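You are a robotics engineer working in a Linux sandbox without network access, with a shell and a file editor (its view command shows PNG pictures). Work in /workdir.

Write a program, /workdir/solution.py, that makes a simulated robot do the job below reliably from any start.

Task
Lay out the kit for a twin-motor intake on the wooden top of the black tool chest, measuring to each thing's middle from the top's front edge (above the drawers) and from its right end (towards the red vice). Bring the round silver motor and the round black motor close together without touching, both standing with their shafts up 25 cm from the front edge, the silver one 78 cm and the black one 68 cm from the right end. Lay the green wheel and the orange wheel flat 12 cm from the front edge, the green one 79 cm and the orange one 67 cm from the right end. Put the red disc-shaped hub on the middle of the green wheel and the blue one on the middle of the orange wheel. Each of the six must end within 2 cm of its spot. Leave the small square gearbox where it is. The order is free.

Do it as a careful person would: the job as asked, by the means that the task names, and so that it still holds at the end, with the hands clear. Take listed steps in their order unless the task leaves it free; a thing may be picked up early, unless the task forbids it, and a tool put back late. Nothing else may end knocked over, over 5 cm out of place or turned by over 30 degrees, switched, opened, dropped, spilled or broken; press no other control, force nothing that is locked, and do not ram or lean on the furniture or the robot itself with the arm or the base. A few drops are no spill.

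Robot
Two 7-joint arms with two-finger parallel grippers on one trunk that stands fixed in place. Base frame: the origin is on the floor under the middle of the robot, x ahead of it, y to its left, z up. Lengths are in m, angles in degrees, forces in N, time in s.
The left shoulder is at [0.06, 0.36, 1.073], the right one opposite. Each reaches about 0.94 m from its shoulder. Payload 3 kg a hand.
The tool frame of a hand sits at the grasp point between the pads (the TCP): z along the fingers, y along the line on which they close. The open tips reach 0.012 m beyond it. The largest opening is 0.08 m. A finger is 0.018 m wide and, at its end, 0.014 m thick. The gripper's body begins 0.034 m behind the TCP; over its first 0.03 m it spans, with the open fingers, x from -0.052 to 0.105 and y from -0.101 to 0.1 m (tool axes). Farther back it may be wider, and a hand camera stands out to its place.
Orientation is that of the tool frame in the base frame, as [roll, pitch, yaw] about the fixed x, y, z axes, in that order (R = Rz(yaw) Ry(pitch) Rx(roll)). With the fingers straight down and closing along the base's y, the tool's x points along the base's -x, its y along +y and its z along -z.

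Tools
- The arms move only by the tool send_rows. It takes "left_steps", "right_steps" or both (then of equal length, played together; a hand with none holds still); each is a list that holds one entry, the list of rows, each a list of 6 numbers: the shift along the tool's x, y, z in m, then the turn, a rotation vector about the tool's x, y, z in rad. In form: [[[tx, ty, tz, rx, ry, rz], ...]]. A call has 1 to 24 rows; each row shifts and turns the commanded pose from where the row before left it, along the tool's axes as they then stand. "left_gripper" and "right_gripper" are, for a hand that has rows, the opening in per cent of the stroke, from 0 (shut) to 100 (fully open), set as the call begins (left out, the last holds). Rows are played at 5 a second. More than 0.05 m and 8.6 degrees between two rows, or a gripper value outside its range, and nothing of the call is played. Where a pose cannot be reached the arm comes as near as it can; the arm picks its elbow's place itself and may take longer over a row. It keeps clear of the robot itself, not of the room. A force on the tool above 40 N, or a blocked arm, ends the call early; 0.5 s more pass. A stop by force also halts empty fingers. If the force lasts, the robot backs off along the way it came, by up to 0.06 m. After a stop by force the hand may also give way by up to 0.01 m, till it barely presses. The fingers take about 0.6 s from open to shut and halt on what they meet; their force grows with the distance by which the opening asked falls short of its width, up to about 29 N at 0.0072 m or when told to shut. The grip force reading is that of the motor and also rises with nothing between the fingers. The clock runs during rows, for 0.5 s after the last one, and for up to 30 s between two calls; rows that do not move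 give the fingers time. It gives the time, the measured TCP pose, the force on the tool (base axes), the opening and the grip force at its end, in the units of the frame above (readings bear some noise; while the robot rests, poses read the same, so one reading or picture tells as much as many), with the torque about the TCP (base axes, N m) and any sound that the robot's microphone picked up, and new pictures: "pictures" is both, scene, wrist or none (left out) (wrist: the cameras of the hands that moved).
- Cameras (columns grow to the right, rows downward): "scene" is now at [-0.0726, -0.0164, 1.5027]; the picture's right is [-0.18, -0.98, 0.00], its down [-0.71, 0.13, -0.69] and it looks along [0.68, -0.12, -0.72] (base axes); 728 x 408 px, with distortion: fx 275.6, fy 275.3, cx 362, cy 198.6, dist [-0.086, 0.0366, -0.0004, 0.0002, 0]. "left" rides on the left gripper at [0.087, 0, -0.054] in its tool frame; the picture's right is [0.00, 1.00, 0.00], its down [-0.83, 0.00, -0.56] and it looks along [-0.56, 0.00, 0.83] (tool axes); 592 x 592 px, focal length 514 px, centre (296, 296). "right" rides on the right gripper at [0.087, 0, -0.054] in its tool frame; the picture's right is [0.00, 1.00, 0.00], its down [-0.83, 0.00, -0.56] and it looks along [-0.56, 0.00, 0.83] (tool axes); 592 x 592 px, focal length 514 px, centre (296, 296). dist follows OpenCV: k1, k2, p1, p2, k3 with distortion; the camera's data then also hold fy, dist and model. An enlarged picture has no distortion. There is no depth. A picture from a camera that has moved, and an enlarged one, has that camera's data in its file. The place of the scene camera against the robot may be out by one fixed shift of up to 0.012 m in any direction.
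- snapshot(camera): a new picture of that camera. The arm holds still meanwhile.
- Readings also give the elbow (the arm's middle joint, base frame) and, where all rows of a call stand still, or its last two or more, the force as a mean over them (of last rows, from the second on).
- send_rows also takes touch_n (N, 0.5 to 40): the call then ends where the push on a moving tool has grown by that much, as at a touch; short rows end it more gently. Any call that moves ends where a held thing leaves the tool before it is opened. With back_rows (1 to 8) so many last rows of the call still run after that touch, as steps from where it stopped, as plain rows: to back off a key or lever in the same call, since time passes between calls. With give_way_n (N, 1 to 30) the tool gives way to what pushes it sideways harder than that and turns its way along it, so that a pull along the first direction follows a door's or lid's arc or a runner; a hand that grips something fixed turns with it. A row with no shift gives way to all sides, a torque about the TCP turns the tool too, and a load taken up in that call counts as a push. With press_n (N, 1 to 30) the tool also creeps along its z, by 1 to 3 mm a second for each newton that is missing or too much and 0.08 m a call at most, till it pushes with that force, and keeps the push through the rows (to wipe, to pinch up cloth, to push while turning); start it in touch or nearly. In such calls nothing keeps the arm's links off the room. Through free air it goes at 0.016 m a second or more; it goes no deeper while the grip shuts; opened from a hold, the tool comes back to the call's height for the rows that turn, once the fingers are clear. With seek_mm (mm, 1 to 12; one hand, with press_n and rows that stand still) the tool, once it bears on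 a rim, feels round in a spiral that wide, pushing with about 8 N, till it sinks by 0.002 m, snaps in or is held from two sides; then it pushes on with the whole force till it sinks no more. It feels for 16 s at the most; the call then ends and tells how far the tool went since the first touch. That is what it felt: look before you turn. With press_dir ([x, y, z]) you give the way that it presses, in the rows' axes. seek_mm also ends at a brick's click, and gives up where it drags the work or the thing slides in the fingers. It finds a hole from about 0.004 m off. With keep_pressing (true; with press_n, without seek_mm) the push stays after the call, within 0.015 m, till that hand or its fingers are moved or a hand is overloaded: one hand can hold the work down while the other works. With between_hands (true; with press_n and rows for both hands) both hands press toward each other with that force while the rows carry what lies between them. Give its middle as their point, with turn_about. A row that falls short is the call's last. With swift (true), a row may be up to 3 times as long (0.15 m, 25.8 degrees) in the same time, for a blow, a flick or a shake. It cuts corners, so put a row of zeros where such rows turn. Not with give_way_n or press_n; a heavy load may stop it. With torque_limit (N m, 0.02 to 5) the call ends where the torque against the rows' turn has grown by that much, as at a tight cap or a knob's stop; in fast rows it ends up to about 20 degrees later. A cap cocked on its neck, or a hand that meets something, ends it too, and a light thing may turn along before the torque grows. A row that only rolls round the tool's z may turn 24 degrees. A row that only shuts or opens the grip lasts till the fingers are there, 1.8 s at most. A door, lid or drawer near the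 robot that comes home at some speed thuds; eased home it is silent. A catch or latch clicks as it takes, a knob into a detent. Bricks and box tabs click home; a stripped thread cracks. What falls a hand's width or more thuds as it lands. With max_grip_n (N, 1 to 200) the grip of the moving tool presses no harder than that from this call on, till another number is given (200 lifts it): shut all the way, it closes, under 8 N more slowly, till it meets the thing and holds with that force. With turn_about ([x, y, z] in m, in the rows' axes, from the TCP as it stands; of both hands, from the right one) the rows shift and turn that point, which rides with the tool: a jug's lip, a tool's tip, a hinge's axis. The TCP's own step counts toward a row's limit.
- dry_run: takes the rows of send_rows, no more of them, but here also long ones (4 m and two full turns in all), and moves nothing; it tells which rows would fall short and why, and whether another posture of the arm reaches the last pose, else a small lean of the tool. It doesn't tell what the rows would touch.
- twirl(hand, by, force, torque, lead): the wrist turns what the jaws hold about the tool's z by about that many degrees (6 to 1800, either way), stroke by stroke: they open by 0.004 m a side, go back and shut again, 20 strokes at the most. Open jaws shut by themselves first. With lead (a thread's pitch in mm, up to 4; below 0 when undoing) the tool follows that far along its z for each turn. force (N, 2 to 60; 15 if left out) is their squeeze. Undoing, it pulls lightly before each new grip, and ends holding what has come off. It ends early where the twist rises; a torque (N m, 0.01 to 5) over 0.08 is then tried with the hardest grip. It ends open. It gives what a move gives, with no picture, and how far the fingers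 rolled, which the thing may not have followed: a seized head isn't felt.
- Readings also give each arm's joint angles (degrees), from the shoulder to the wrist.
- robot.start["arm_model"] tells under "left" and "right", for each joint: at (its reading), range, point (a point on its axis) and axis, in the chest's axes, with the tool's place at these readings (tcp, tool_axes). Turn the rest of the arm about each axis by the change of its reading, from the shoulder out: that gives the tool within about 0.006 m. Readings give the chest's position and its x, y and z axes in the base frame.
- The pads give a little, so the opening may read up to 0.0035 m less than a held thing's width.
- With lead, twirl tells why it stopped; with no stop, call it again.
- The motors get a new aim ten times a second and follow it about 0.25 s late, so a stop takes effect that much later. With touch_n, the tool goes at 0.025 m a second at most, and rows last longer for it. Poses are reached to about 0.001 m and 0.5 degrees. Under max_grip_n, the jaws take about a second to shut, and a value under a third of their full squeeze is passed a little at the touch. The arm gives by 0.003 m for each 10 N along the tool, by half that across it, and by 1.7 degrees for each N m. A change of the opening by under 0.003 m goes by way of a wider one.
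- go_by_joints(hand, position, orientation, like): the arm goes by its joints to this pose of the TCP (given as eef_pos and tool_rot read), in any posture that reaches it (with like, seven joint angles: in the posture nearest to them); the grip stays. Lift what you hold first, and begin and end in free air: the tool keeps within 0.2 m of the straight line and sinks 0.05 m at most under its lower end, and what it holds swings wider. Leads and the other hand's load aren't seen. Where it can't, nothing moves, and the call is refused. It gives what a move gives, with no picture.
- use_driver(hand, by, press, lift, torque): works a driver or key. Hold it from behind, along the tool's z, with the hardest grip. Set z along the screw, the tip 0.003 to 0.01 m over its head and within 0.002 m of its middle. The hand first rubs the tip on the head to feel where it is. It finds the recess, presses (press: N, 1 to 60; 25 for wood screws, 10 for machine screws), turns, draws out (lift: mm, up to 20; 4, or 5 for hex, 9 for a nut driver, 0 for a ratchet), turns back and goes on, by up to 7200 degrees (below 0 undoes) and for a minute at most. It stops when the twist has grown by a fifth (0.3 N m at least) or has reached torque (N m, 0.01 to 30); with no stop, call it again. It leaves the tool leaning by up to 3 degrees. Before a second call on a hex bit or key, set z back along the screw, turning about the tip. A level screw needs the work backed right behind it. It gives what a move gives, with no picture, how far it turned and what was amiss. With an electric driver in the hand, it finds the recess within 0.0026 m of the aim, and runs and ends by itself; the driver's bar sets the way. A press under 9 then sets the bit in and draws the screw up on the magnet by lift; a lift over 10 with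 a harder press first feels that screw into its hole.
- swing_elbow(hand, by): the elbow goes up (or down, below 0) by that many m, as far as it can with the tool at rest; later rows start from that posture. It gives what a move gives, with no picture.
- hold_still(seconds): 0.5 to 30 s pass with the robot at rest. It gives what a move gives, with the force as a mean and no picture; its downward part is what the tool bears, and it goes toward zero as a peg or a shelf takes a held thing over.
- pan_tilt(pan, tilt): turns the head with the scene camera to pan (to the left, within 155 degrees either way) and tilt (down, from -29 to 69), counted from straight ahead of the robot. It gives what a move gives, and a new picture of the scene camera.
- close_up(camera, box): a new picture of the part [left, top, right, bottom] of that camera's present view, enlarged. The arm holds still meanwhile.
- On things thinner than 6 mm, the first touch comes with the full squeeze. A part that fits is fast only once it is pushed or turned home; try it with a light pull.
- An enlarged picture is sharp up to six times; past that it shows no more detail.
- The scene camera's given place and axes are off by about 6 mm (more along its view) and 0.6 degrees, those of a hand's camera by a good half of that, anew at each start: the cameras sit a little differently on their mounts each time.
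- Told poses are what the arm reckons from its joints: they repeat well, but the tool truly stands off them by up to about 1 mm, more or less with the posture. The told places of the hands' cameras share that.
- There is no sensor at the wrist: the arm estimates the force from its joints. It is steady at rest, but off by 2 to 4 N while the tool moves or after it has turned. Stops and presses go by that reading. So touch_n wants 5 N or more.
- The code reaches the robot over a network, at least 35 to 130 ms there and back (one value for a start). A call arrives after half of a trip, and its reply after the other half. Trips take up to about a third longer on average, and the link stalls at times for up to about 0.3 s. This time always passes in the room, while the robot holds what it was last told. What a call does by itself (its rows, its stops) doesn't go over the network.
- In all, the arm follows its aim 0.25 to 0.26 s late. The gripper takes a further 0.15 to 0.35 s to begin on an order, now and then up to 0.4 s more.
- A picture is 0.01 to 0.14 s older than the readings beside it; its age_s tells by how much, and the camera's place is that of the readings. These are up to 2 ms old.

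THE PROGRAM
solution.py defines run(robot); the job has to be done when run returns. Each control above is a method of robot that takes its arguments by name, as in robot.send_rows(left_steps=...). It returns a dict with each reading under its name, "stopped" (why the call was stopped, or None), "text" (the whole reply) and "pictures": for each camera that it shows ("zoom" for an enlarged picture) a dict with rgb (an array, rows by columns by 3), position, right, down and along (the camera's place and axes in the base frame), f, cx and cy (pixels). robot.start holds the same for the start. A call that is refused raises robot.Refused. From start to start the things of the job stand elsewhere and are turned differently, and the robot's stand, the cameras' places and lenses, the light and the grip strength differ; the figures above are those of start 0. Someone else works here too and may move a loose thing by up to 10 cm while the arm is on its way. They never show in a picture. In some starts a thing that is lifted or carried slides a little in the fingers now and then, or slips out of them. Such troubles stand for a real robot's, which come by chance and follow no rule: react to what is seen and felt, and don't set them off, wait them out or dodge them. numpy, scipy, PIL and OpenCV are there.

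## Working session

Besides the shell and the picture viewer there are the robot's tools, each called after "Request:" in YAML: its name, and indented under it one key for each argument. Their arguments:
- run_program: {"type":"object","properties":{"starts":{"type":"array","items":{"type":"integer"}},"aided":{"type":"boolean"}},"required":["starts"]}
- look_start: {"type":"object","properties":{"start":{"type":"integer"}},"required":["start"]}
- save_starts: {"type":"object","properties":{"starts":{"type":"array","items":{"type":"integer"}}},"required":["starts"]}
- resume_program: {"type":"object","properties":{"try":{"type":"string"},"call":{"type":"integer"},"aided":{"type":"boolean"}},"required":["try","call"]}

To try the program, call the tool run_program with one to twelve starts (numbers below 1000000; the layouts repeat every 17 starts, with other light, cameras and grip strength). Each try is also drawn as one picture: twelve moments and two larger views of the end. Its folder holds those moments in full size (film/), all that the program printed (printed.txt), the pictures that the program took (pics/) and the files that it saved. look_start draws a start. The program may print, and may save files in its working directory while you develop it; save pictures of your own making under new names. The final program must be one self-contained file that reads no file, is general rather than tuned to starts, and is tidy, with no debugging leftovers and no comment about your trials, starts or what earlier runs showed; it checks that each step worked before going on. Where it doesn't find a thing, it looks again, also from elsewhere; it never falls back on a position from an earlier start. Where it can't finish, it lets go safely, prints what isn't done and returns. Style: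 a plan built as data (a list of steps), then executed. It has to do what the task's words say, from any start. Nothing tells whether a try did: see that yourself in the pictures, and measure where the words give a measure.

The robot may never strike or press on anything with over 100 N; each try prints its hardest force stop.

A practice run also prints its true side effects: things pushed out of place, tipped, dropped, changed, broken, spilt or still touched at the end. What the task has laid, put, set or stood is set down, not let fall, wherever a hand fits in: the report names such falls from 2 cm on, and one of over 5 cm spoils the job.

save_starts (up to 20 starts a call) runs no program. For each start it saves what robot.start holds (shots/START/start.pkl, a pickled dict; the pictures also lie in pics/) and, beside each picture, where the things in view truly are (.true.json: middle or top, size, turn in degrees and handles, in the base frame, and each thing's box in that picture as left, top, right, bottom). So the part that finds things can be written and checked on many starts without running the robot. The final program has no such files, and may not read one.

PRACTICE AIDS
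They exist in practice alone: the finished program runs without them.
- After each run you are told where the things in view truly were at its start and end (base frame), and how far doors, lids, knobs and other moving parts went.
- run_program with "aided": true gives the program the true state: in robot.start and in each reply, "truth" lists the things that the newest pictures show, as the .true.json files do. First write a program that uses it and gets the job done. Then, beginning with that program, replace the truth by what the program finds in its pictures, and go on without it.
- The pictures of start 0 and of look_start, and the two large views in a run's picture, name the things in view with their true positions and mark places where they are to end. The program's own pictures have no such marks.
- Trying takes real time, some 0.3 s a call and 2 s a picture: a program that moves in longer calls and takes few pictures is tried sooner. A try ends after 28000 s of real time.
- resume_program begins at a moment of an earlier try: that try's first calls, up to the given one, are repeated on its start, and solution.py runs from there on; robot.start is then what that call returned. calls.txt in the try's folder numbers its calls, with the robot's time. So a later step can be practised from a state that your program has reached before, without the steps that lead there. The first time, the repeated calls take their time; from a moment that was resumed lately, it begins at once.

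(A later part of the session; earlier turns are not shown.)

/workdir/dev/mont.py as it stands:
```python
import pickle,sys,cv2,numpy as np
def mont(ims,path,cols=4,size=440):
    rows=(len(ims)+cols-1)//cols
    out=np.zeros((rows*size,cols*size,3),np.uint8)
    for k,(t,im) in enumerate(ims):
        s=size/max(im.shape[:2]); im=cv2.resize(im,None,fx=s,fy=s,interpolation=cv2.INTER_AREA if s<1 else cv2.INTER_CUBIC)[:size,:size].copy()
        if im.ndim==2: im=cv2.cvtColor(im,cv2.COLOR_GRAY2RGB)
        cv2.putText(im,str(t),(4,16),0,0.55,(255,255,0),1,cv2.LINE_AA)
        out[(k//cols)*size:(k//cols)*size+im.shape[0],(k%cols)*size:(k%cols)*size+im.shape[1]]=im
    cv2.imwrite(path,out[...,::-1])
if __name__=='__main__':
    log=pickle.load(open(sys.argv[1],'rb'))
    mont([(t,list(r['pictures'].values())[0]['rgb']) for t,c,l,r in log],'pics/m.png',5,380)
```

```bash
cd /workdir && cat src/30_arm.py src/40_sight.py
```

```text
# ---------------------------------------------------------------- the arms

CAMERA_POINT = np.array([0.087, 0.0, -0.054])
CAMERA_AXES = np.column_stack([[0, 1, 0], unit(np.array([-0.827, 0, -0.562])),
                               unit(np.array([-0.562, 0, 0.827]))])
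WRIST_BEHIND, WRIST_ASIDE = 0.207, 0.088   # the wrist's place from the TCP
WRIST_SPAN = (0.26, 0.705)                 # its usable distance from the shoulder
STILL = [0.0] * 6


def box_points(low, high, spacing=0.011):
    """Points on the faces of a box."""
    ticks = [np.linspace(a, b, int(np.ceil((b - a) / spacing)) + 1) for a, b in zip(low, high)]
    points = np.stack(np.meshgrid(*ticks), -1).reshape(-1, 3)
    return points[(np.isclose(points, low) | np.isclose(points, high)).any(axis=1)]


HAND_BODY = np.vstack([box_points((-0.052, -0.101, -0.11), (0.04, 0.101, -0.034)),
                       box_points((0.04, -0.03, -0.09), (0.11, 0.03, -0.034)),
                       box_points((-0.05, -0.05, -0.24), (0.05, 0.05, -0.11), 0.02)])
FINGER = np.vstack([box_points((-0.009, 0.0, -0.01), (0.009, 0.015, 0.012), 0.008),
                    box_points((-0.011, 0.0, -0.034), (0.011, 0.026, -0.012), 0.008)])
WRIST_UNDERSIDE = np.array([radius * level(heading) - 0.062 * UP
                            for radius in (0.025, 0.05, 0.075, 0.1)
                            for heading in range(0, 360, 15)])


def rows_along(start, poses, pace):
    """The rows that lead from the start through the poses, at most pace long each."""
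    rows = []
    for goal in poses:
        shift = goal.point - start.point
        turn = Rotation.from_matrix(start.axes.T @ goal.axes).as_rotvec()
        count = int(np.ceil(max(np.linalg.norm(shift) / pace,
                                np.linalg.norm(turn) / min(0.13, 4 * pace), 1)))
        for row in range(count):
            axes = start.axes @ turned(turn * row / count)
            rows.append((np.concatenate([axes.T @ shift, turn]) / count).tolist())
        start = goal
    return rows


class Arm:
    """One arm with its gripper and its camera."""

    def __init__(self, robot, side, readings):
        self.robot, self.side, self.readings = robot, side, readings
        self.outward = 1 if side == "left" else -1
        self.shoulder = (np.array(robot.start["chest position"])
                         + robot.start["arm_model"][side]["point"][0])
        self.camera_error = np.zeros(6)
        self.parked = False

    @property
    def pose(self):
        angles = self.readings[f"{self.side}_tool_rot"]
        return Pose(np.array(self.readings[f"{self.side}_eef_pos"]),
                    Rotation.from_euler("xyz", angles, degrees=True).as_matrix())

    @property
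    def gap(self):
        return self.readings[f"{self.side}_finger_gap"]

    def bearing(self, point):
        return heading_of(point - self.shoulder)

    def wrist(self, pose):
        along = pose.axes[:, 2]
        out = pose.point - WRIST_BEHIND * along - self.shoulder
        return self.shoulder + out - WRIST_ASIDE * unit(out - (out @ along) * along)

    def reaches(self, pose):
        return WRIST_SPAN[0] < np.linalg.norm(self.wrist(pose) - self.shoulder) < WRIST_SPAN[1]

    def bulk(self, pose, opening):
        """Points all over the hand and under the wrist."""
        finger = FINGER + [0, opening / 2, 0]
        hand = np.vstack([HAND_BODY, finger, finger * [1, -1, 1]])
        return np.vstack([pose.point + hand @ pose.axes.T, self.wrist(pose) + WRIST_UNDERSIDE])

    def viewpoint(self, target, height, lean=0, turn=0):
        """The pose in reach that best aims the camera at the target, from that height over it.

        The view leans away from the shoulder by lean and is turned outward by turn.
        """
        bearing = self.bearing(target)
        for more in (0, 5, -5, 10, -10, 15, -15, 20, -20, 25, -25, 30, -30, 35, 40, 45, 50):
            for share in (1, 0.7, 0.4):
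                back = height * np.tan(np.radians(np.clip(lean + more, -35, 55)))
                eye = target + height * UP - back * level(bearing)
                along = unit(target - eye)
                right = unit(np.cross(along, level(bearing + self.outward * turn * share)))
                axes = np.column_stack([right, np.cross(along, right), along]) @ CAMERA_AXES.T
                pose = Pose(eye - axes @ CAMERA_POINT, axes)
                if self.reaches(pose):
                    return pose
        raise Trouble(f"the {self.side} camera can't be brought to look there")

    def play(self, rows, **options):
        """Plays the rows. Gives why they were stopped, or None."""
        self.parked = False
        for first in range(0, len(rows), 24):
            steps = {f"{self.side}_steps": [rows[first:first + 24]]}
            reply = self.robot.send_rows(**steps, **options)
            self.readings.update(reply)
            if reply["stopped"]:
                return reply["stopped"]
        return None

    def move(self, poses, pace=0.035, **options):
        """Goes through the poses along straight lines, and has to get there."""
        stopped = self.play(rows_along(self.pose, poses, pace) + [STILL] * 2, **options)
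        if stopped or np.linalg.norm(self.pose.point - poses[-1].point) > 0.015:
            raise Trouble(f"the {self.side} hand didn't get there ({stopped or 'out of reach'})")

    def feel_towards(self, pose):
        """Goes slowly towards the pose till the hand meets something. Gives the way left."""
        for _ in range(4):
            before = self.pose.point
            stopped = self.play(rows_along(self.pose, [pose], 0.004), touch_n=TOUCH_N)
            if not stopped or np.linalg.norm(self.pose.point - before) < 0.0015:
                break
        return self.pose.point[2] - pose.point[2]

    def swing(self, goal):
        """Goes to the goal on an arc round the shoulder."""
        def rotated(pose, by):
            spin = turned(np.radians(by) * UP)
            return Pose(self.shoulder + spin @ (pose.point - self.shoulder), spin @ pose.axes)

        start = self.pose
        arc = self.bearing(goal.point) - self.bearing(start.point)
        shares = np.linspace(0, 1, 2 + int(abs(arc) / 15))[1:]
        self.move([rotated(blend(start, rotated(goal, -arc), s), s * arc) for s in shares])

    def rise(self, z):
        """Goes up to that height, drawing in as far as the reach asks for."""
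        start = self.pose
        if start.point[2] > z - 0.005:
            return
        goal = raised(start, z - start.point[2])
        while np.linalg.norm(self.wrist(goal) - self.shoulder) > WRIST_SPAN[1] + 0.005:
            goal = Pose(goal.point - 0.003 * level(self.bearing(goal.point)), goal.axes)
        self.move([goal], 0.02)

    def fold_to(self, pose):
        """Goes to the pose by its joints, elbow up and wrist flipped."""
        angles = Rotation.from_matrix(pose.axes).as_euler("xyz", degrees=True)
        like = [-self.outward * self.bearing(pose.point), -40, 0, 135, 0, 50, -180]
        reply = self.robot.go_by_joints(hand=self.side, position=pose.point.tolist(),
                                        orientation=angles.tolist(), like=like)
        self.readings.update(reply)
        if reply["stopped"]:
            raise Trouble(f"the {self.side} arm was stopped: {reply['stopped']}")

    def set_fingers(self, opening):
        self.play([STILL], **{f"{self.side}_gripper": min(100.0, opening / 0.08 * 100)})

    def view(self):
        picture = self.robot.snapshot(camera=self.side)["pictures"][self.side]
        return View(picture, self.camera_error, self.gap)


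# ---------------------------------------------------------------- pictures

# share: how much of the thing's outline was seen; rays: through it, in the camera's axes
Sighting = namedtuple("Sighting", "foot share rays")

# The channel in which a colour outshines the wood, and the one in which it falls behind.
CHANNELS = {"green": (1, 0), "orange": (0, 2), "red": (0, 1), "blue": (2, 0), "grey": (2, 0)}
USUAL_WOOD = np.array([0.27, -0.46, 4.8], np.float32)
SPOKES = np.array([level(heading) for heading in range(0, 360, 4)])


class View:
    """A picture with its camera. Colours are log ratios, taken against those of the wood."""

    def __init__(self, picture, error=np.zeros(6), finger_gap=None):
        self.picture = picture
        self.eye, self.axes = self.placed(error)
        self.f = picture["f"]
        self.lens = np.array([[self.f, 0, picture["cx"] - 0.5],
                              [0, picture.get("fy", self.f), picture["cy"] - 0.5], [0, 0, 1]])
        self.distortion = np.array(picture.get("dist", np.zeros(5)), float)
        rgb = cv2.GaussianBlur(picture["rgb"].astype(np.float32), (0, 0), 0.9) + 6
        tone = np.log(np.dstack([rgb[..., 0] / rgb[..., 1], rgb[..., 2] / rgb[..., 1], rgb[..., 1]]))
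        wooden = (np.abs(tone - USUAL_WOOD) < [0.2, 0.22, 0.9]).all(axis=2)
        wood = np.median(tone[wooden], axis=0) if wooden.mean() > 0.02 else USUAL_WOOD
        self.red, self.blue, self.light = cv2.split(tone - wood)
        self.balanced = rgb / np.exp(wood[2] + np.array([wood[0], 0, wood[1]], np.float32))
        self.free = self.unhidden(finger_gap)

    def placed(self, error):
        """The camera's place and axes, put right by its error (a shift and a turn)."""
        axes = np.column_stack([self.picture[key] for key in ("right", "down", "along")])
        return self.picture["position"] + axes @ error[:3], axes @ turned(error[3:])

    def unhidden(self, finger_gap):
        """The pixels that lie clear of the picture's border and of the hand's own fingers."""
        free = np.zeros(self.light.shape, np.uint8)
        free[3:-3, 3:-3] = 1
        if finger_gap is not None:
            finger = box_points((-0.013, finger_gap / 2 - 0.005, -0.034),
                                (0.014, finger_gap / 2 + 0.03, 0.016), 1)
            for side in (1, -1):
                seen = (finger * [1, side, 1] - CAMERA_POINT) @ CAMERA_AXES @ self.lens.T
                corners = (seen[:, :2] / seen[:, 2:]).astype(np.int32)
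                cv2.fillConvexPoly(free, cv2.convexHull(corners), 0)
        return free.astype(bool)

    def mask(self, colour):
        red, blue, light = self.red, self.blue, self.light
        return {
            "wood": lambda: (np.abs(red) < 0.14) & (np.abs(blue + 0.03) < 0.18) & (light > -1.1),
            "grey": lambda: (blue - red > 0.3) & (np.abs(red + 0.22) < 0.22) & (blue < 0.7)
                            & (blue > 0.15),
            "green": lambda: (red < -0.55) & (blue < 0.3),
            "orange": lambda: (red > 0.25) & (blue < -0.1) & (red - blue > 0.6),
            "red": lambda: (red > 0.7) & (blue > 0.02),
            "blue": lambda: (red < -0.45) & (blue > 0.65),
        }[colour]().astype(np.uint8)

    def strength(self, colour):
        """How much of the colour each pixel has: none on wood, be it lit or in shadow."""
        more, less = CHANNELS[colour]
        return self.balanced[..., more] - self.balanced[..., less]

    def rays(self, pixels):
        """The directions in the room through these pixels."""
        pixels = np.asarray(pixels, float).reshape(-1, 1, 2)
        flat = cv2.undistortPoints(pixels, self.lens, self.distortion)[:, 0]
        return np.column_stack([flat, np.ones(len(flat))]) @ self.axes.T

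    def onto(self, pixels, z):
        """Where the pixels lie on the level plane at that height."""
        rays = self.rays(pixels)
        return self.eye + rays * (z - self.eye[2]) / np.minimum(rays[:, 2:], -1e-3)

    def sample(self, image, points):
        """What an image of this view holds at a grid of points in the room; NaN where hidden."""
        seen = (points - self.eye) @ self.axes @ self.lens.T
        pixels = np.clip(seen[..., :2] / np.maximum(seen[..., 2:], 1e-3), -9, 9999)
        shown = np.where(self.free, image, np.nan).astype(np.float32)
        return cv2.remap(shown, pixels.astype(np.float32), None, cv2.INTER_LINEAR,
                         borderMode=cv2.BORDER_REPLICATE)

    def outlines(self, mask, most):
        """The unhidden outline pixels of the largest patches of a mask."""
        contours = cv2.findContours(mask, cv2.RETR_EXTERNAL, cv2.CHAIN_APPROX_NONE)[0]
        contours = sorted(contours, key=lambda contour: -cv2.contourArea(cv2.convexHull(contour)))
        largest = [contour[:, 0] for contour in contours[:most]]
        unhidden = [pixels[self.free[pixels[:, 1], pixels[:, 0]]] for pixels in largest]
        return [pixels for pixels in unhidden if len(pixels) >= 20]


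def misses(eye, rays, tier, foot):
    """By how much each ray passes outside a cylinder of a thing at foot (one place, or many)."""
    radius, low, high = tier
    slope = rays[:, :2] / rays[:, 2:]
    foot = np.asarray(foot)[..., None, :]
    at_foot = eye[:2] + slope * (foot[..., 2:] - eye[2]) - foot[..., :2]
    nearest = np.clip(-(at_foot * slope).sum(-1) / ((slope ** 2).sum(-1) + 1e-12), low, high)
    return np.linalg.norm(at_foot + slope * nearest[..., None], axis=-1) - radius


def guess_foot(view, outline, tier, z=None):
    """Where a cylinder with this outline stands at height z; without z its size tells how far."""
    radius, low, high = tier
    rays = unit(view.rays(outline[::1 + len(outline) // 120]))
    middle = unit(rays.mean(axis=0))
    if rays[:, 2].max() > -0.1:
        return None
    if z is None:
        distance = 2 * radius / np.linalg.norm(rays[:, None] - rays, axis=-1).max()
    else:
        distance = (z + (low + high) / 2 - view.eye[2]) / middle[2]
    ticks = np.linspace(-radius, radius, 25)
    trials = (view.eye + distance * middle - (low + high) / 2 * UP
              + np.stack(np.meshgrid(ticks, ticks, [0.0]), -1).reshape(-1, 3))
    return trials[np.minimum(np.abs(misses(view.eye, rays, tier, trials)), 0.005).sum(1).argmin()]


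def fit_rim(view, strength, tier, foot, free_height=False):
    """Fits a cylinder near foot to where the strength of its colour drops, all round it."""
    radius, low, high = tier
    free_axes = np.eye(3)[:3 if free_height else 2]
    for reach in (0.007, 0.004, 0.003):
        pixel = np.linalg.norm(foot - view.eye) / view.f
        rim = foot + radius * SPOKES
        rim[:, 2] += np.where(((rim - view.eye) * SPOKES).sum(axis=1) > 0, high, low)
        steps = np.arange(-reach - 0.003, reach + 0.003, 0.0001)
        profiles = view.sample(strength, rim[:, None] + steps[:, None] * SPOKES[:, None])
        shown = np.isfinite(profiles).all(axis=1)
        if shown.sum() < 20:
            return None
        smooth = gaussian_filter1d(profiles[shown], 5, axis=1)
        edge = 30 + np.gradient(smooth, axis=1)[:, 30:-30].argmin(axis=1)
        inside, outside = (smooth[np.arange(len(edge)), edge + by] for by in (-22, 22))
        sharp = (inside > 0.06) & (inside - outside > np.maximum(0.05, 0.4 * inside))
        if sharp.sum() < 20:
            return None
        rays = (rim[shown] + steps[edge, None] * SPOKES[shown])[sharp] - view.eye
        slack = max(0.001, 1.3 * pixel)
        fit = least_squares(lambda shift: misses(view.eye, rays, tier, foot + shift @ free_axes),
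                            np.zeros(len(free_axes)), loss="cauchy", f_scale=reach / 4,
                            x_scale=0.01, gtol=1e-12)
        foot = foot + fit.x @ free_axes
    fits = np.abs(fit.fun) < slack
    return Sighting(foot, fits.sum() / len(SPOKES), rays[fits] @ view.axes)


def find_coloured(view, name, z=None):
    """The best sighting of a wheel or hub that lies flat at height z (or at any), or None."""
    shape, colour, _ = THINGS[name]
    guesses = [guess_foot(view, outline, shape.tiers[0], z)
               for outline in view.outlines(view.mask(colour), 3)]
    fits = [fit_rim(view, view.strength(colour), shape.tiers[0], guess, z is None)
            for guess in guesses if guess is not None]
    return max((fit for fit in fits if fit and fit.share >= 0.5),
               key=lambda fit: fit.share, default=None)


def fit_camera(sightings, shape):
    """From (view, sighting) pairs of one part: the camera's error, the part's foot, the misfit."""
    usual = np.array([0.003, 0.003, 0.005, 0.006, 0.006, 0.006, 0.0003])

    def residuals(unknowns):
        error, swell, foot = unknowns[:6], unknowns[6], unknowns[7:]
        parts = [0.0001 * unknowns[:7] / usual]
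        for view, (_, _, rays) in sightings:
            eye, axes = view.placed(error)
            miss = misses(eye, rays @ axes.T, shape.tiers[0], foot)
            parts.append((miss - swell) / np.sqrt(len(rays)))
        return np.concatenate(parts)

    fit = least_squares(residuals, np.concatenate([np.zeros(7), sightings[0][1].foot]),
                        x_scale=0.001, gtol=1e-14)
    return fit.x[:6], fit.x[7:], np.linalg.norm(fit.fun) / np.sqrt(len(sightings))


def find_edge(view, z, outward, spread, slack=0.0015):
    """The straight edge of the wood at height z that faces within spread of the heading outward.

    Gives the points on it and the heading that it faces, or None.
    """
    wood = cv2.morphologyEx(cv2.medianBlur(view.mask("wood"), 5), cv2.MORPH_OPEN,
                            np.ones((5, 5), np.uint8))
    edges = []
    for outline in view.outlines(wood, 1):
        upper = view.onto(outline, z)
        lower = view.onto(outline, z - TOP_THICKNESS) + TOP_THICKNESS * UP
        for heading in np.arange(outward - spread, outward + spread, 0.25):
            side_shows = (upper - view.eye) @ level(heading) < 0
            points = np.where(side_shows[:, None], lower, upper)
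            out = points @ level(heading)
            edges.append((points[np.abs(out - np.sort(out)[-20]) < slack], heading))
    return max((edge for edge in edges if len(edge[0]) >= 100),
               key=lambda edge: len(edge[0]), default=None)
```

```bash
cd /workdir && cat src/45_motors.py
```

```text
def grey_discs(view, top, height, radius):
    """The feet of things that show a grey disc of about that radius at that height on the top."""
    cell = 0.002
    along, depth = np.meshgrid(*(np.arange(0, size, cell) for size in TOP_SIZE))
    feet = top.point(along[..., None], depth[..., None])
    grey = np.nan_to_num(2 * view.sample(view.mask("grey"), feet + height * UP) - 1)
    ticks = cell * np.arange(-20, 21)
    distance = np.hypot(*np.meshgrid(ticks, ticks))
    disc, ring = distance < radius, np.abs(distance - radius - 0.006) < 0.004
    score = cv2.filter2D(grey, -1, 0.7 * disc / disc.sum() - 0.3 * ring / ring.sum())
    found = []
    while len(found) < 5 and score.max() > 0.45:
        found.append(feet[np.unravel_index(score.argmax(), score.shape)])
        score[apart(feet, found[-1]) < 0.045] = 0
    return found


def disc_points(foot, height, radii):
    return foot + height * UP + np.array(radii)[:, None, None] * SPOKES


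def brightness(view, points, percentile=50):
    """How light the points are; NaN if most of them are hidden."""
    light = view.sample(view.light, points)
    return np.nanpercentile(light, percentile) if np.isfinite(light).mean() > 0.4 else np.nan


def has_red_band(view, foot):
    """Whether the thing at foot is dark and has the gearbox's red band."""
    band = view.sample(view.red > 0.35, disc_points(foot, 0.02, np.arange(0.018, 0.04, 0.001)))
    darker = (brightness(view, disc_points(foot, 0, (0.055, 0.065)), 40)
              - brightness(view, disc_points(foot, GEARBOX.tiers[0][2], (0.012, 0.017))))
    return (band > 0.5).any(axis=0).mean() > 0.15 and darker > 0.4


def motor_colour(view, foot):
    """The colour of a motor's side, or None if the view doesn't tell."""
    if apart(foot, view.eye) - MOTOR.radius < 0.2 * (view.eye[2] - foot[2]):
        return None
    facing = heading_of(view.eye - foot)
    side = np.array([[foot + MOTOR.radius * level(facing + turn) + z * UP
                      for turn in range(-50, 51, 5)] for z in np.arange(0.005, 0.052, 0.002)])
    darker = (brightness(view, disc_points(foot, MOTOR_CAP[2], (0.015, 0.022)), 30)
              - brightness(view, side, 25))
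    return "black" if darker > 0.9 else "silver" if darker < 0.6 else None


def find_motors(view, top):
    """Sightings of standing motors, by their grey end caps."""
    fits = [fit_rim(view, view.strength("grey"), MOTOR_CAP, foot)
            for foot in grey_discs(view, top, MOTOR_CAP[2] - 0.003, MOTOR.radius)]
    return [fit for fit in fits if fit and fit.share >= 0.55 and not has_red_band(view, fit.foot)]


def find_gearbox(view, top):
    return next((Sighting(foot, 1.0, None)
                 for foot in grey_discs(view, top, GEARBOX.tiers[0][2] - 0.01, 0.027)
                 if has_red_band(view, foot)), None)
```

```bash
cd /workdir && cat src/50_job.py
```

```text
# ---------------------------------------------------------------- doing the job

Transfer = namedtuple("Transfer", "arm pick place")
TURNS = (0, -12, 15, -24, 30, 45, 60, 75, 90, 105)   # of a gripping hand, outward from its arm
CALIBRATION_VIEWS = ((0.36, 0, 0, 0.0), (0.24, 0, -25, 0.04), (0.24, -25, 0, 0.0),
                     (0.25, 20, 0, 0.0), (0.24, 0, 30, -0.04), (0.24, 0, 75, 0.0))


class Job:
    """What is known of the top and the things on it, and the actions of the plan."""

    def __init__(self, robot):
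        self.robot = robot
        readings = dict(robot.start)
        self.arms = {side: Arm(robot, side, readings) for side in ("left", "right")}
        self.top = None
        self.where = {}       # the middle of each thing's foot, as last seen
        self.heights = []     # of the top, as measured by each hand
        self.inspections = 0

    # ---- getting about

    def nearest_arm(self, point):
        return min(self.arms.values(), key=lambda arm: apart(arm.shoulder, point))

    def park(self, side):
        """Takes an arm up and aside, clear of the work and of the other arm."""
        arm = self.arms[side]
        if arm.parked:
            return
        arm.rise(self.top.z + CLEAR_HEIGHT)
        arm.rise(self.top.z + CLEAR_HEIGHT + 0.06)
        bearing = self.top.facing + 30 * arm.outward
        point = arm.shoulder + 0.44 * level(bearing)
        point[2] = self.top.z + 0.28
        arm.fold_to(Pose(point, tool_axes(bearing, 30)))
        arm.parked = True

    def travel(self, arm, pose):
        """Takes an empty hand to a pose over the top, with the other arm out of the way."""
        for side in self.arms:
            if side != arm.side:
                self.park(side)
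        arm.rise(self.top.z + CLEAR_HEIGHT)
        arm.swing(pose)

    def look_at(self, target, height, lean=0, turn=0, arm=None):
        arm = arm or self.nearest_arm(target)
        self.travel(arm, arm.viewpoint(np.append(target[:2], self.top.z), height, lean, turn))
        if arm.gap < 0.07:
            arm.set_fingers(0.08)
        return arm.view()

    # ---- measuring the top

    def find_top(self):
        """Finds the coloured parts with the head camera, and by them the top's height and front."""
        ahead = self.robot.start["head pan, tilt"][0]
        for pan, tilt in ((0, 35), (25, 30), (-25, 30), (0, 50), (55, 35), (-55, 35)):
            view = View(self.robot.pan_tilt(pan=ahead + pan, tilt=tilt)["pictures"]["scene"])
            feet = {}
            for name in COLOURED:
                if len(feet) < 2 and (foot := self.find_from_head(view, name)) is not None:
                    feet[name] = foot
            if not feet:
                continue
            middle = np.mean(list(feet.values()), axis=0)
            edge = find_edge(view, middle[2], heading_of(view.eye - middle), 60, 0.008)
            if edge:
                self.where = feet
                self.top = Top(edge[0].mean(axis=0), edge[1] % 360 - 180)
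                return
        raise Trouble("the head camera doesn't show the top with the kit on it")

    def find_from_head(self, view, name):
        """The foot of a coloured part, from an enlarged picture of each patch of its colour."""
        for outline in view.outlines(view.mask(THINGS[name].colour), 4):
            if not 0.03 < np.ptp(outline[:, 0]) / view.f < 0.2:
                continue
            corner = np.clip(outline.mean(axis=0) - [64, 36], 0,
                             np.array(view.light.shape[::-1]) - [128, 72]).astype(int)
            box = corner.tolist() + (corner + [128, 72]).tolist()
            zoom = View(self.robot.close_up(camera="scene", box=box)["pictures"]["zoom"])
            seen = find_coloured(zoom, name)
            if seen and seen.share >= 0.85 and apart(seen.foot, view.eye) < 1.2:
                return seen.foot
        return None

    def calibrate(self, side):
        """Finds how a hand's camera sits, and the top's height, from several views of one part."""
        arm = self.arms[side]
        nearest_first = sorted((name for name in COLOURED if name in self.where),
                               key=lambda name: apart(self.where[name], arm.shoulder))
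        for name in nearest_first[:1] * 2 + nearest_first:
            sightings = []
            for height, lean, turn, aside in CALIBRATION_VIEWS:
                target = self.where[name] + aside * level(arm.bearing(self.where[name]) + 90)
                view = self.look_at(target, height, lean, turn, arm)
                seen = find_coloured(view, name)
                if seen:
                    self.where[name] = seen.foot
                    sightings.append((view, seen))
                    if not self.heights and seen.share >= 0.9:
                        self.top.corner[2] = seen.foot[2]
            if len(sightings) >= len(CALIBRATION_VIEWS) - 1:
                error, foot, misfit = fit_camera(sightings, THINGS[name].shape)
                if misfit < 0.0008:
                    arm.camera_error = error
                    self.heights.append(foot[2])
                    self.top.corner[2] = np.mean(self.heights)
                    return
        raise Trouble(f"the views of the {side} camera don't agree")

    def measure_edges(self):
        """Follows the front edge to the right, looking from above, till the right end shows."""
        along = np.mean([self.top.measure(foot)[0] for foot in self.where.values()])
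        front = []
        for _ in range(9):
            view = self.look_at(self.top.point(along, 0.08), 0.38, arm=self.arms["right"])
            along -= 0.17
            edge = find_edge(view, self.top.z, self.top.facing + 180, 8)
            if edge:
                front.append(edge[0])
            end = find_edge(view, self.top.z, self.top.facing - 90, 8)
            if edge and end:
                break
        else:
            raise Trouble("the top's right end wasn't found")
        points = np.vstack(front)
        middle = points.mean(axis=0)
        inward = np.append(np.linalg.eigh(np.cov(points[:, :2].T))[1][:, 0], 0.0)
        if np.std(points @ inward) > 0.003:
            raise Trouble("the views of the front edge don't agree")
        line = Top(middle, heading_of(inward * np.sign(inward @ level(self.top.facing))))
        self.top = Top(line.point(np.median(line.measure(end[0])[0]), 0), line.facing)

    # ---- finding the things

    def note(self, view):
        """Takes down where the things in a hand's view are. Gives the sightings by name."""
        seen = {}
        for name in COLOURED:
            sighting = find_coloured(view, name, self.top.z)
            if THINGS[name].shape is HUB:
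                higher = find_coloured(view, name, self.top.z + WHEEL.height)
                if higher and self.wheel_under(higher.foot):
                    sighting = higher
            if sighting and self.top.holds(sighting.foot, 0):
                seen[name] = sighting
                self.where[name] = sighting.foot
        return seen

    def wheel_under(self, point):
        return next((name for name, foot in self.where.items()
                     if THINGS[name].shape is WHEEL and apart(foot, point) < WHEEL.radius), None)

    def sweep(self, wanted):
        """Looks over the top, from its middle outwards, till the wanted things have been seen."""
        missing = set(wanted)
        for height, lean, depth in ((0.42, 22, 0.23), (0.36, 0, 0.14), (0.36, 25, 0.42)):
            for along in (0.38, 0.62, 0.84, 1.08, 1.3, 0.16):
                target = self.top.point(along, depth)
                if apart(target, self.nearest_arm(target).shoulder) < 1.15:
                    missing -= set(self.note(self.look_at(target, height, lean)))
                if not missing:
                    return
        for name in missing:
            self.where.pop(name, None)
        raise Trouble("not found: " + ", ".join(sorted(missing)))

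    def survey(self):
        self.where.clear()
        self.sweep(THINGS)

    def locate(self, name):
        """Looks at a part from close by; if it is gone, from farther off and then everywhere."""
        for _ in range(3):
            if name in self.where:
                aim = self.where[name]
                seen = self.note(self.look_at(aim, 0.3)).get(name)
                if seen and seen.share >= 0.75 and apart(seen.foot, aim) < 0.05:
                    return
                if seen or name in self.note(self.look_at(aim, 0.42, 22)):
                    continue
            self.sweep([name])
        raise Trouble(f"no clear view of the {name}")

    def spot(self, name):
        """Where the part's foot has to go."""
        spot = THINGS[name].spot
        if isinstance(spot, str):
            return self.where.get(spot, self.spot(spot)) + WHEEL.height * UP
        return self.top.point(*spot)

    def off_spot(self, name):
        if name not in self.where:
            return np.inf
        return np.linalg.norm(self.where[name] - self.spot(name))

    # ---- planning a transfer

    def room(self, points, ignored):
        """The least distance from the points to a thing on the top, and that thing's name."""
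        gaps = [(0.1, None)]
        for name, foot in self.where.items():
            if name != ignored:
                aside, above = apart(points, foot), points[:, 2] - foot[2]
                for radius, _, head in THINGS[name].shape.tiers:
                    gaps.append((np.maximum(aside - max(radius, 0.008), above - head).min(), name))
        return min(gaps, key=lambda gap: gap[0])

    def best_hold(self, arm, name, foot, tilt):
        """The best (cost, pose) of a hand that holds the part at foot with that tilt."""
        shape = THINGS[name].shape
        best = (np.inf, None)
        for turn in TURNS:
            axes = tool_axes(arm.bearing(foot) + arm.outward * turn, tilt)
            pose = Pose(foot + (shape.tip_height + tip_drop(axes)) * UP, axes)
            if abs(turn) / 30 < best[0] and arm.reaches(pose) and arm.reaches(self.over(pose)):
                room = self.room(arm.bulk(pose, shape.opening), name)[0]
                cost = abs(turn) / 30 + 400 * max(0.0, 0.016 - room)
                if room > 0.002 and cost < best[0]:
                    best = (cost, pose)
        return best

    def over(self, pose):
        return raised(pose, self.top.z + CLEAR_HEIGHT - pose.point[2])

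    def plan_transfer(self, name, goal):
        """The best arm and poses for taking the part to the goal, or None."""
        best = (np.inf, None)
        for arm in self.arms.values():
            far = 5 * (apart(arm.shoulder, self.where[name]) + apart(arm.shoulder, goal))
            for rank, tilt in enumerate(THINGS[name].shape.tilts):
                if far + rank / 2 < best[0]:
                    pick_cost, pick = self.best_hold(arm, name, self.where[name], tilt)
                    place_cost, place = self.best_hold(arm, name, goal, tilt)
                    cost = far + rank / 2 + pick_cost + place_cost
                    if cost < best[0]:
                        best = (cost, Transfer(arm, pick, place))
        return best[1]

    def plan_route(self, name, arm, pick, place):
        """Poses that lift the held part and take it over its goal: low and round other things
        if there is such a way, else over them."""
        shape = THINGS[name].shape
        hang = shape.tip_height + tip_drop(pick.axes)
        underside = np.array([share * shape.radius * level(heading) - hang * UP
                              for share in (0.5, 1) for heading in range(0, 360, 15)])

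        def room_at(pose):
            if not (arm.reaches(pose) and self.top.holds(pose.point, margin)):
                return -1.0
            return self.room(np.vstack([arm.bulk(pose, shape.width), pose.point + underside]), name)[0]

        def is_free(a, b, wanted):
            shares = np.linspace(0, 1, 2 + int(apart(a.point, b.point) / 0.012))
            return all(room_at(blend(a, b, share)) >= wanted for share in shares)

        margin = min(0.05, self.top.measure(pick.point)[1] - 0.002)
        ticks = np.arange(-0.18, 0.181, 0.03)
        shifts = [np.array([x, y, 0.0]) for x in ticks for y in ticks]
        half = (place.point - pick.point) / 2
        shifts.sort(key=lambda shift: apart(shift, half) + apart(shift, -half)
                    + 0.1 * np.linalg.norm(shift))
        for extra in (0.0, WHEEL.height, WHEEL.height + HUB.height, MOTOR.height):
            z = max(pick.point[2], place.point[2], self.top.z + hang + extra) + CARRY_HEIGHT
            start, end = (raised(pose, z - pose.point[2]) for pose in (pick, place))
            wanted = max(0.0, min(0.015, room_at(start) - 0.002, room_at(end) - 0.002))
            middle = blend(start, end, 0.5)
            for shift in shifts:
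                via = Pose(middle.point + shift, middle.axes)
                if is_free(via, start, wanted) and is_free(via, end, wanted):
                    return [start, via, end]
        return [start, end]

    # ---- moving a part

    def approach(self, name, goal):
        """Brings the open fingers just over the part, till a last look shows it under them."""
        shape = THINGS[name].shape
        for _ in range(4):
            transfer = self.plan_transfer(name, goal)
            if not transfer:
                raise Trouble(f"no hand can take the {name} there")
            arm, pick, place = transfer
            expected = self.where[name]
            self.travel(arm, self.over(pick))
            arm.move([raised(pick, shape.height - shape.tip_height + 0.018)], 0.012, touch_n=15)
            seen = self.note(arm.view()).get(name)
            if seen and apart(seen.foot, expected) < 0.006:
                pick = Pose(pick.point + seen.foot - expected, pick.axes)
                if self.room(arm.bulk(pick, shape.opening), name)[0] > 0:
                    return Transfer(arm, pick, place)
            self.locate(name)
        raise Trouble(f"the {name} isn't where it was seen")

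    def grip(self, name, arm, pick):
        shape = THINGS[name].shape
        if shape.opening < 0.08:
            arm.set_fingers(shape.opening)
        if shape is WHEEL:
            arm.move([raised(pick, shape.height + 0.003)], 0.004)
        short = arm.feel_towards(pick)
        if short > 0.005:
            raise Trouble(f"the fingers came down on something at the {name}")
        if arm.readings["stopped"]:
            arm.move([raised(arm.pose, 0.0012)], 0.004)
        arm.set_fingers(0)
        if abs(arm.gap - shape.width) > 0.005:
            raise Trouble(f"the fingers didn't close on the {name}")

    def let_go(self, arm, opening=0.08):
        """Sets down what the hand may hold, opens it and takes it straight up."""
        if 0.003 < arm.gap < 0.079 and arm.readings[f"{arm.side}_grasp_force"] > 3:
            pose = arm.pose
            arm.feel_towards(raised(pose, self.top.z + tip_drop(pose.axes) - 0.002 - pose.point[2]))
            arm.set_fingers(max(opening, arm.gap + 0.01))
        if arm.pose.point[2] < self.top.z + CLEAR_HEIGHT - 0.03:
            arm.move([raised(arm.pose, 0.03)], 0.006)
        arm.rise(self.top.z + CLEAR_HEIGHT)

    def carry(self, name, goal):
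        """Takes a part to the goal and sets it down there. The hand ends empty, come what may."""
        shape = THINGS[name].shape
        arm, pick, place = self.approach(name, goal)
        route = self.plan_route(name, arm, pick, place)
        try:
            self.grip(name, arm, pick)
            for poses, pace in ((route[:1], 0.008), (route[1:], 0.016)):
                arm.move(poses, pace)
                if abs(arm.gap - shape.width) > 0.008:
                    raise Trouble(f"the {name} slipped from the fingers")
        finally:
            self.where[name] = np.append(arm.pose.point[:2], self.top.z)
            self.let_go(arm, shape.opening)

    def in_the_way(self, name):
        """The part that has to go before this one can be laid, or None."""
        shape, foot, goal = THINGS[name].shape, self.where[name], self.spot(name)
        others = [other for other in KIT
                  if other in self.where and other not in (name, THINGS[name].spot)]
        for other in others:
            both = shape.radius + THINGS[other].shape.radius
            on_it = self.where[other][2] > foot[2] + 0.01 and apart(self.where[other], foot) < both
            if on_it or apart(self.where[other], goal) < both + 0.01:
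                return other
        if others and not self.plan_transfer(name, goal):
            gap, other = min((min(apart(self.where[other], foot), apart(self.where[other], goal))
                              + 0.03 * (self.off_spot(other) < ALLOWED), other) for other in others)
            if gap < 0.125:
                return other
        return None

    def set_aside(self, name):
        """Moves a part to the nearest place that is clear of all spots and other things."""
        self.locate(name)
        taken = [self.spot(other) for other in KIT if other != name]
        taken += [foot for other, foot in self.where.items() if other != name]
        places = [self.top.point(along, depth) for along in np.arange(0.2, 1.3, 0.03)
                  for depth in np.arange(0.08, 0.3, 0.03)]
        places = [place for place in places if apart(taken, place).min() > 0.13]
        for place in sorted(places, key=lambda place: apart(place, self.where[name]))[:25]:
            if self.plan_transfer(name, place):
                return self.carry(name, place)
        raise Trouble(f"the {name} can't be moved out of the way")

    def lay(self, name):
        """Puts a part on its spot, till a look at it shows it there."""
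        base = THINGS[name].spot
        if isinstance(base, str):
            self.lay(base)
        for _ in range(7):
            self.locate(name)
            if self.off_spot(name) < CLOSE_ENOUGH:
                return
            try:
                if other := self.in_the_way(name):
                    self.set_aside(other)
                    self.locate(other)
                else:
                    self.carry(name, self.spot(name))
            except Trouble as trouble:
                print(f"{name}: {trouble}; looking again")
        raise Trouble(f"the {name} didn't get to its spot")

    def inspect(self):
        """Looks over the whole kit. Gives the steps that put right what is off."""
        seen = {}
        for depth in (0.13, 0.23):
            seen.update(self.note(self.look_at(self.top.point(0.73, depth), 0.36)))
        wrong = [name for name in KIT if name not in seen or self.off_spot(name) > CLOSE_ENOUGH + 0.003]
        self.inspections += 1
        if wrong and self.inspections < 4:
            return [Step("lay", name) for name in wrong] + [Step("inspect")]
        return []

    def finish(self):
        """Gets the hands clear and tells how the job stands."""
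        for side, arm in self.arms.items():
            try:
                if self.top:
                    self.let_go(arm)
                    self.park(side)
            except (Trouble, self.robot.Refused) as trouble:
                print(f"The {side} arm isn't parked: {trouble}")
        for name in KIT:
            off = self.off_spot(name) if self.inspections else np.inf
            print(f"Done: the {name} lies {off * 1000:.0f} mm from its spot" if off < ALLOWED
                  else f"Not done: the {name} isn't on its spot")


ESSENTIAL = ("find_top", "park", "measure_edges")


def run(robot):
    job = Job(robot)
    plan = deque(build_plan())
    try:
        while plan:
            action, subject = plan.popleft()
            try:
                plan.extend(getattr(job, action)(*[subject] if subject else []) or [])
            except (Trouble, robot.Refused) as trouble:
                print(f"Step '{action}' failed: {trouble}")
                if action in ESSENTIAL:
                    break
    finally:
        job.finish()
```

```bash
cd /workdir && cat dev/data.py dev/wrap.py; ls dev runs
```

```text
import pickle,glob,sys,cv2,numpy as np
sys.path.insert(0,'/workdir/dev')
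import sol as S
from mont import mont
np.set_printoptions(precision=3,suppress=True,linewidth=200)
def load(pat):
    for f in sorted(glob.glob(f'/workdir/runs/{pat}/log.pkl')):
        L=pickle.load(open(f,'rb'))
        errs={}
        for e in L:
            if e['err'] is not None and e['err'].any(): errs[e['cam']]=e['err']
        for e in L:
            e['run']=f.split('/')[-2]; e['tag']=e['run'].replace('_start','/')+':'+str(e['n']); e['ferr']=errs.get(e['cam'],np.zeros(6)); e['ftop']=S.Top(*L[-1]['top']) if L[-1]['top'] else None
            yield e
def pic(e):
    p=dict(e['pic']); p['rgb']=cv2.imdecode(p['rgb'],1); return p
def view(e):
    return S.View(pic(e),e['ferr'],e['gap'])
def proj(v,X):
    s=(X-v.eye)@v.axes@v.lens.T; return s[...,:2]/s[...,2:]
def crop(v,X,r,im=None):
    im=v.picture['rgb'] if im is None else im
    u=proj(v,X); k=r*v.f/((X-v.eye)@v.axes[:,2])
    M=np.array([[100/k,0,100-u[0]*100/k],[0,100/k,100-u[1]*100/k]])
    return cv2.warpAffine(im,M,(200,200))


# ======== development wrapper
import pickle as _pk, time as _time, traceback as _tb, sys as _sys
_NAMES=["silver motor","black motor","green wheel","orange wheel","red hub","blue hub"]
class _Proxy:
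    def __init__(s,r):
        s._r=r; s.start=r.start; s.Refused=r.Refused; s.log=[]; s.truth={}; s.n=0; s.job=None; s._t(r.start)
    def _t(s,rep):
        T=rep.get('truth')
        if not T: return
        s.raw=T
        for kind,names in (('motor',_NAMES[:2]),('intake wheel',_NAMES[2:4]),('wheel hub',_NAMES[4:]),('gearbox',['gearbox'])):
            L=[t for t in T if t['name']==kind]
            if len(L)!=len(names):
                if not all(n in s.truth for n in names): continue
                names=[min(names,key=lambda n:apart(s.truth[n],t['centre'])) for t in L]
            for n,t in zip(names,L):
                s.truth[n]=np.array(t['centre'][:2]+[t['foot_top_z'][0],t['tilt']])
    def __getattr__(s,k):
        f=getattr(s._r,k)
        def call(**kw):
            rep=f(**kw); s.n+=1
            old=dict(s.truth); s._t(rep)
            chain=[]; fr=_sys._getframe(1)
            while fr and fr.f_code.co_name!='run': chain.append(fr.f_code.co_name); fr=fr.f_back
            chain='<'.join(c for c in chain if c not in('play',))
            h=kw.get('hand') or ('left' if 'left_steps' in kw else 'right' if 'right_steps' in kw else None)
            if h and 'time_s' in rep:
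                s.f.write(f"{s.n} {chain} {h[0]} t{rep['time_s']} {rep[h+'_eef_pos']} {rep[h+'_tool_rot']} F{rep[h+'_force']} g{rep[h+'_finger_gap']} {rep[h+'_grasp_force']} q{[int(v) for v in rep[h+'_joint angles']]} {(rep['stopped'] or '')[:70]} {' '.join(l for l in rep['text'].splitlines() if 'out of reach' in l or 'sound' in l or 'heard' in l)}\n")
            else: s.f.write(f"{s.n} {chain} {k}\n")
            for n in s.truth:
                if n in old and (np.abs(old[n]-s.truth[n])>[0.0015,0.0015,0.0015,1]).any(): s.f.write(f"      TRUE {n} {old[n].tolist()} -> {s.truth[n].tolist()}\n")
            for c,p in (rep.get('pictures') or {}).items():
                j=s.job; arm=j.arms.get(c)
                q=dict(p); q['rgb']=cv2.imencode('.png',p['rgb'],[cv2.IMWRITE_PNG_COMPRESSION,1])[1]
                s.log.append(dict(n=s.n,chain=chain,cam=c,pic=q,truth=dict(s.truth),raw=rep.get('truth'),err=arm.camera_error.copy() if arm else None,gap=arm.gap if arm else None,pose=tuple(arm.pose) if arm else None,
                                  top=(j.top.corner.copy(),j.top.facing) if j.top else None,where=dict(j.where)))
            return rep
        return call
_Job=Job; _run=run; _fit_camera=fit_camera
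def fit_camera(*a,**k):
    r=_fit_camera(*a,**k); print('  cal',np.round(r[0][:3]*1000,1),np.round(np.degrees(r[0][3:]),2),np.round(r[1],4),'misfit %.2f'%(r[2]*1000)); return r
class Job(_Job):
    def __init__(s,robot):
        super().__init__(robot); robot.job=s
    def measure_edges(s):
        super().measure_edges(); print('  top',np.round(s.top.corner,4),round(s.top.facing,2))
    def note(s,view,*a,**k):
        seen=super().note(view,*a,**k); T=s.robot.truth
        s.robot.f.write('      saw '+'; '.join(f"{n} {np.round(1000*(g.foot-T[n][:3]),1).tolist() if n in T else np.round(g.foot,4).tolist()} {g.share:.2f}" for n,g in seen.items())+'\n')
        if USE_TRUTH:
            for n in ("silver motor","black motor","gearbox"):
                if n in T and np.isfinite(view.sample(view.light,T[n][:3]+0.06*UP)):
                    seen[n]=Sighting(T[n][:3].copy(),1.0,None); s.where[n]=seen[n].foot
        return seen
def run(robot):
    p=_Proxy(robot); p.f=open('trace.txt','w'); t=_time.process_time()
    try: _run(p)
    finally:
        p.f.close(); _pk.dump(p.log,open('log.pkl','wb')); print('  cpu %.0f s, %d pictures'%(_time.process_time()-t,len(p.log)))
dev:
colstat.py
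data.py
mont.py
sol.py
wrap.py
xbase.py

runs:
002_start10
003_start0
004_start0
008_start0
008_start10
009_start1
009_start16
009_start29
009_start3
009_start31
009_start34
009_start43
009_start5
009_start59
009_start6
009_start63
009_start66
```

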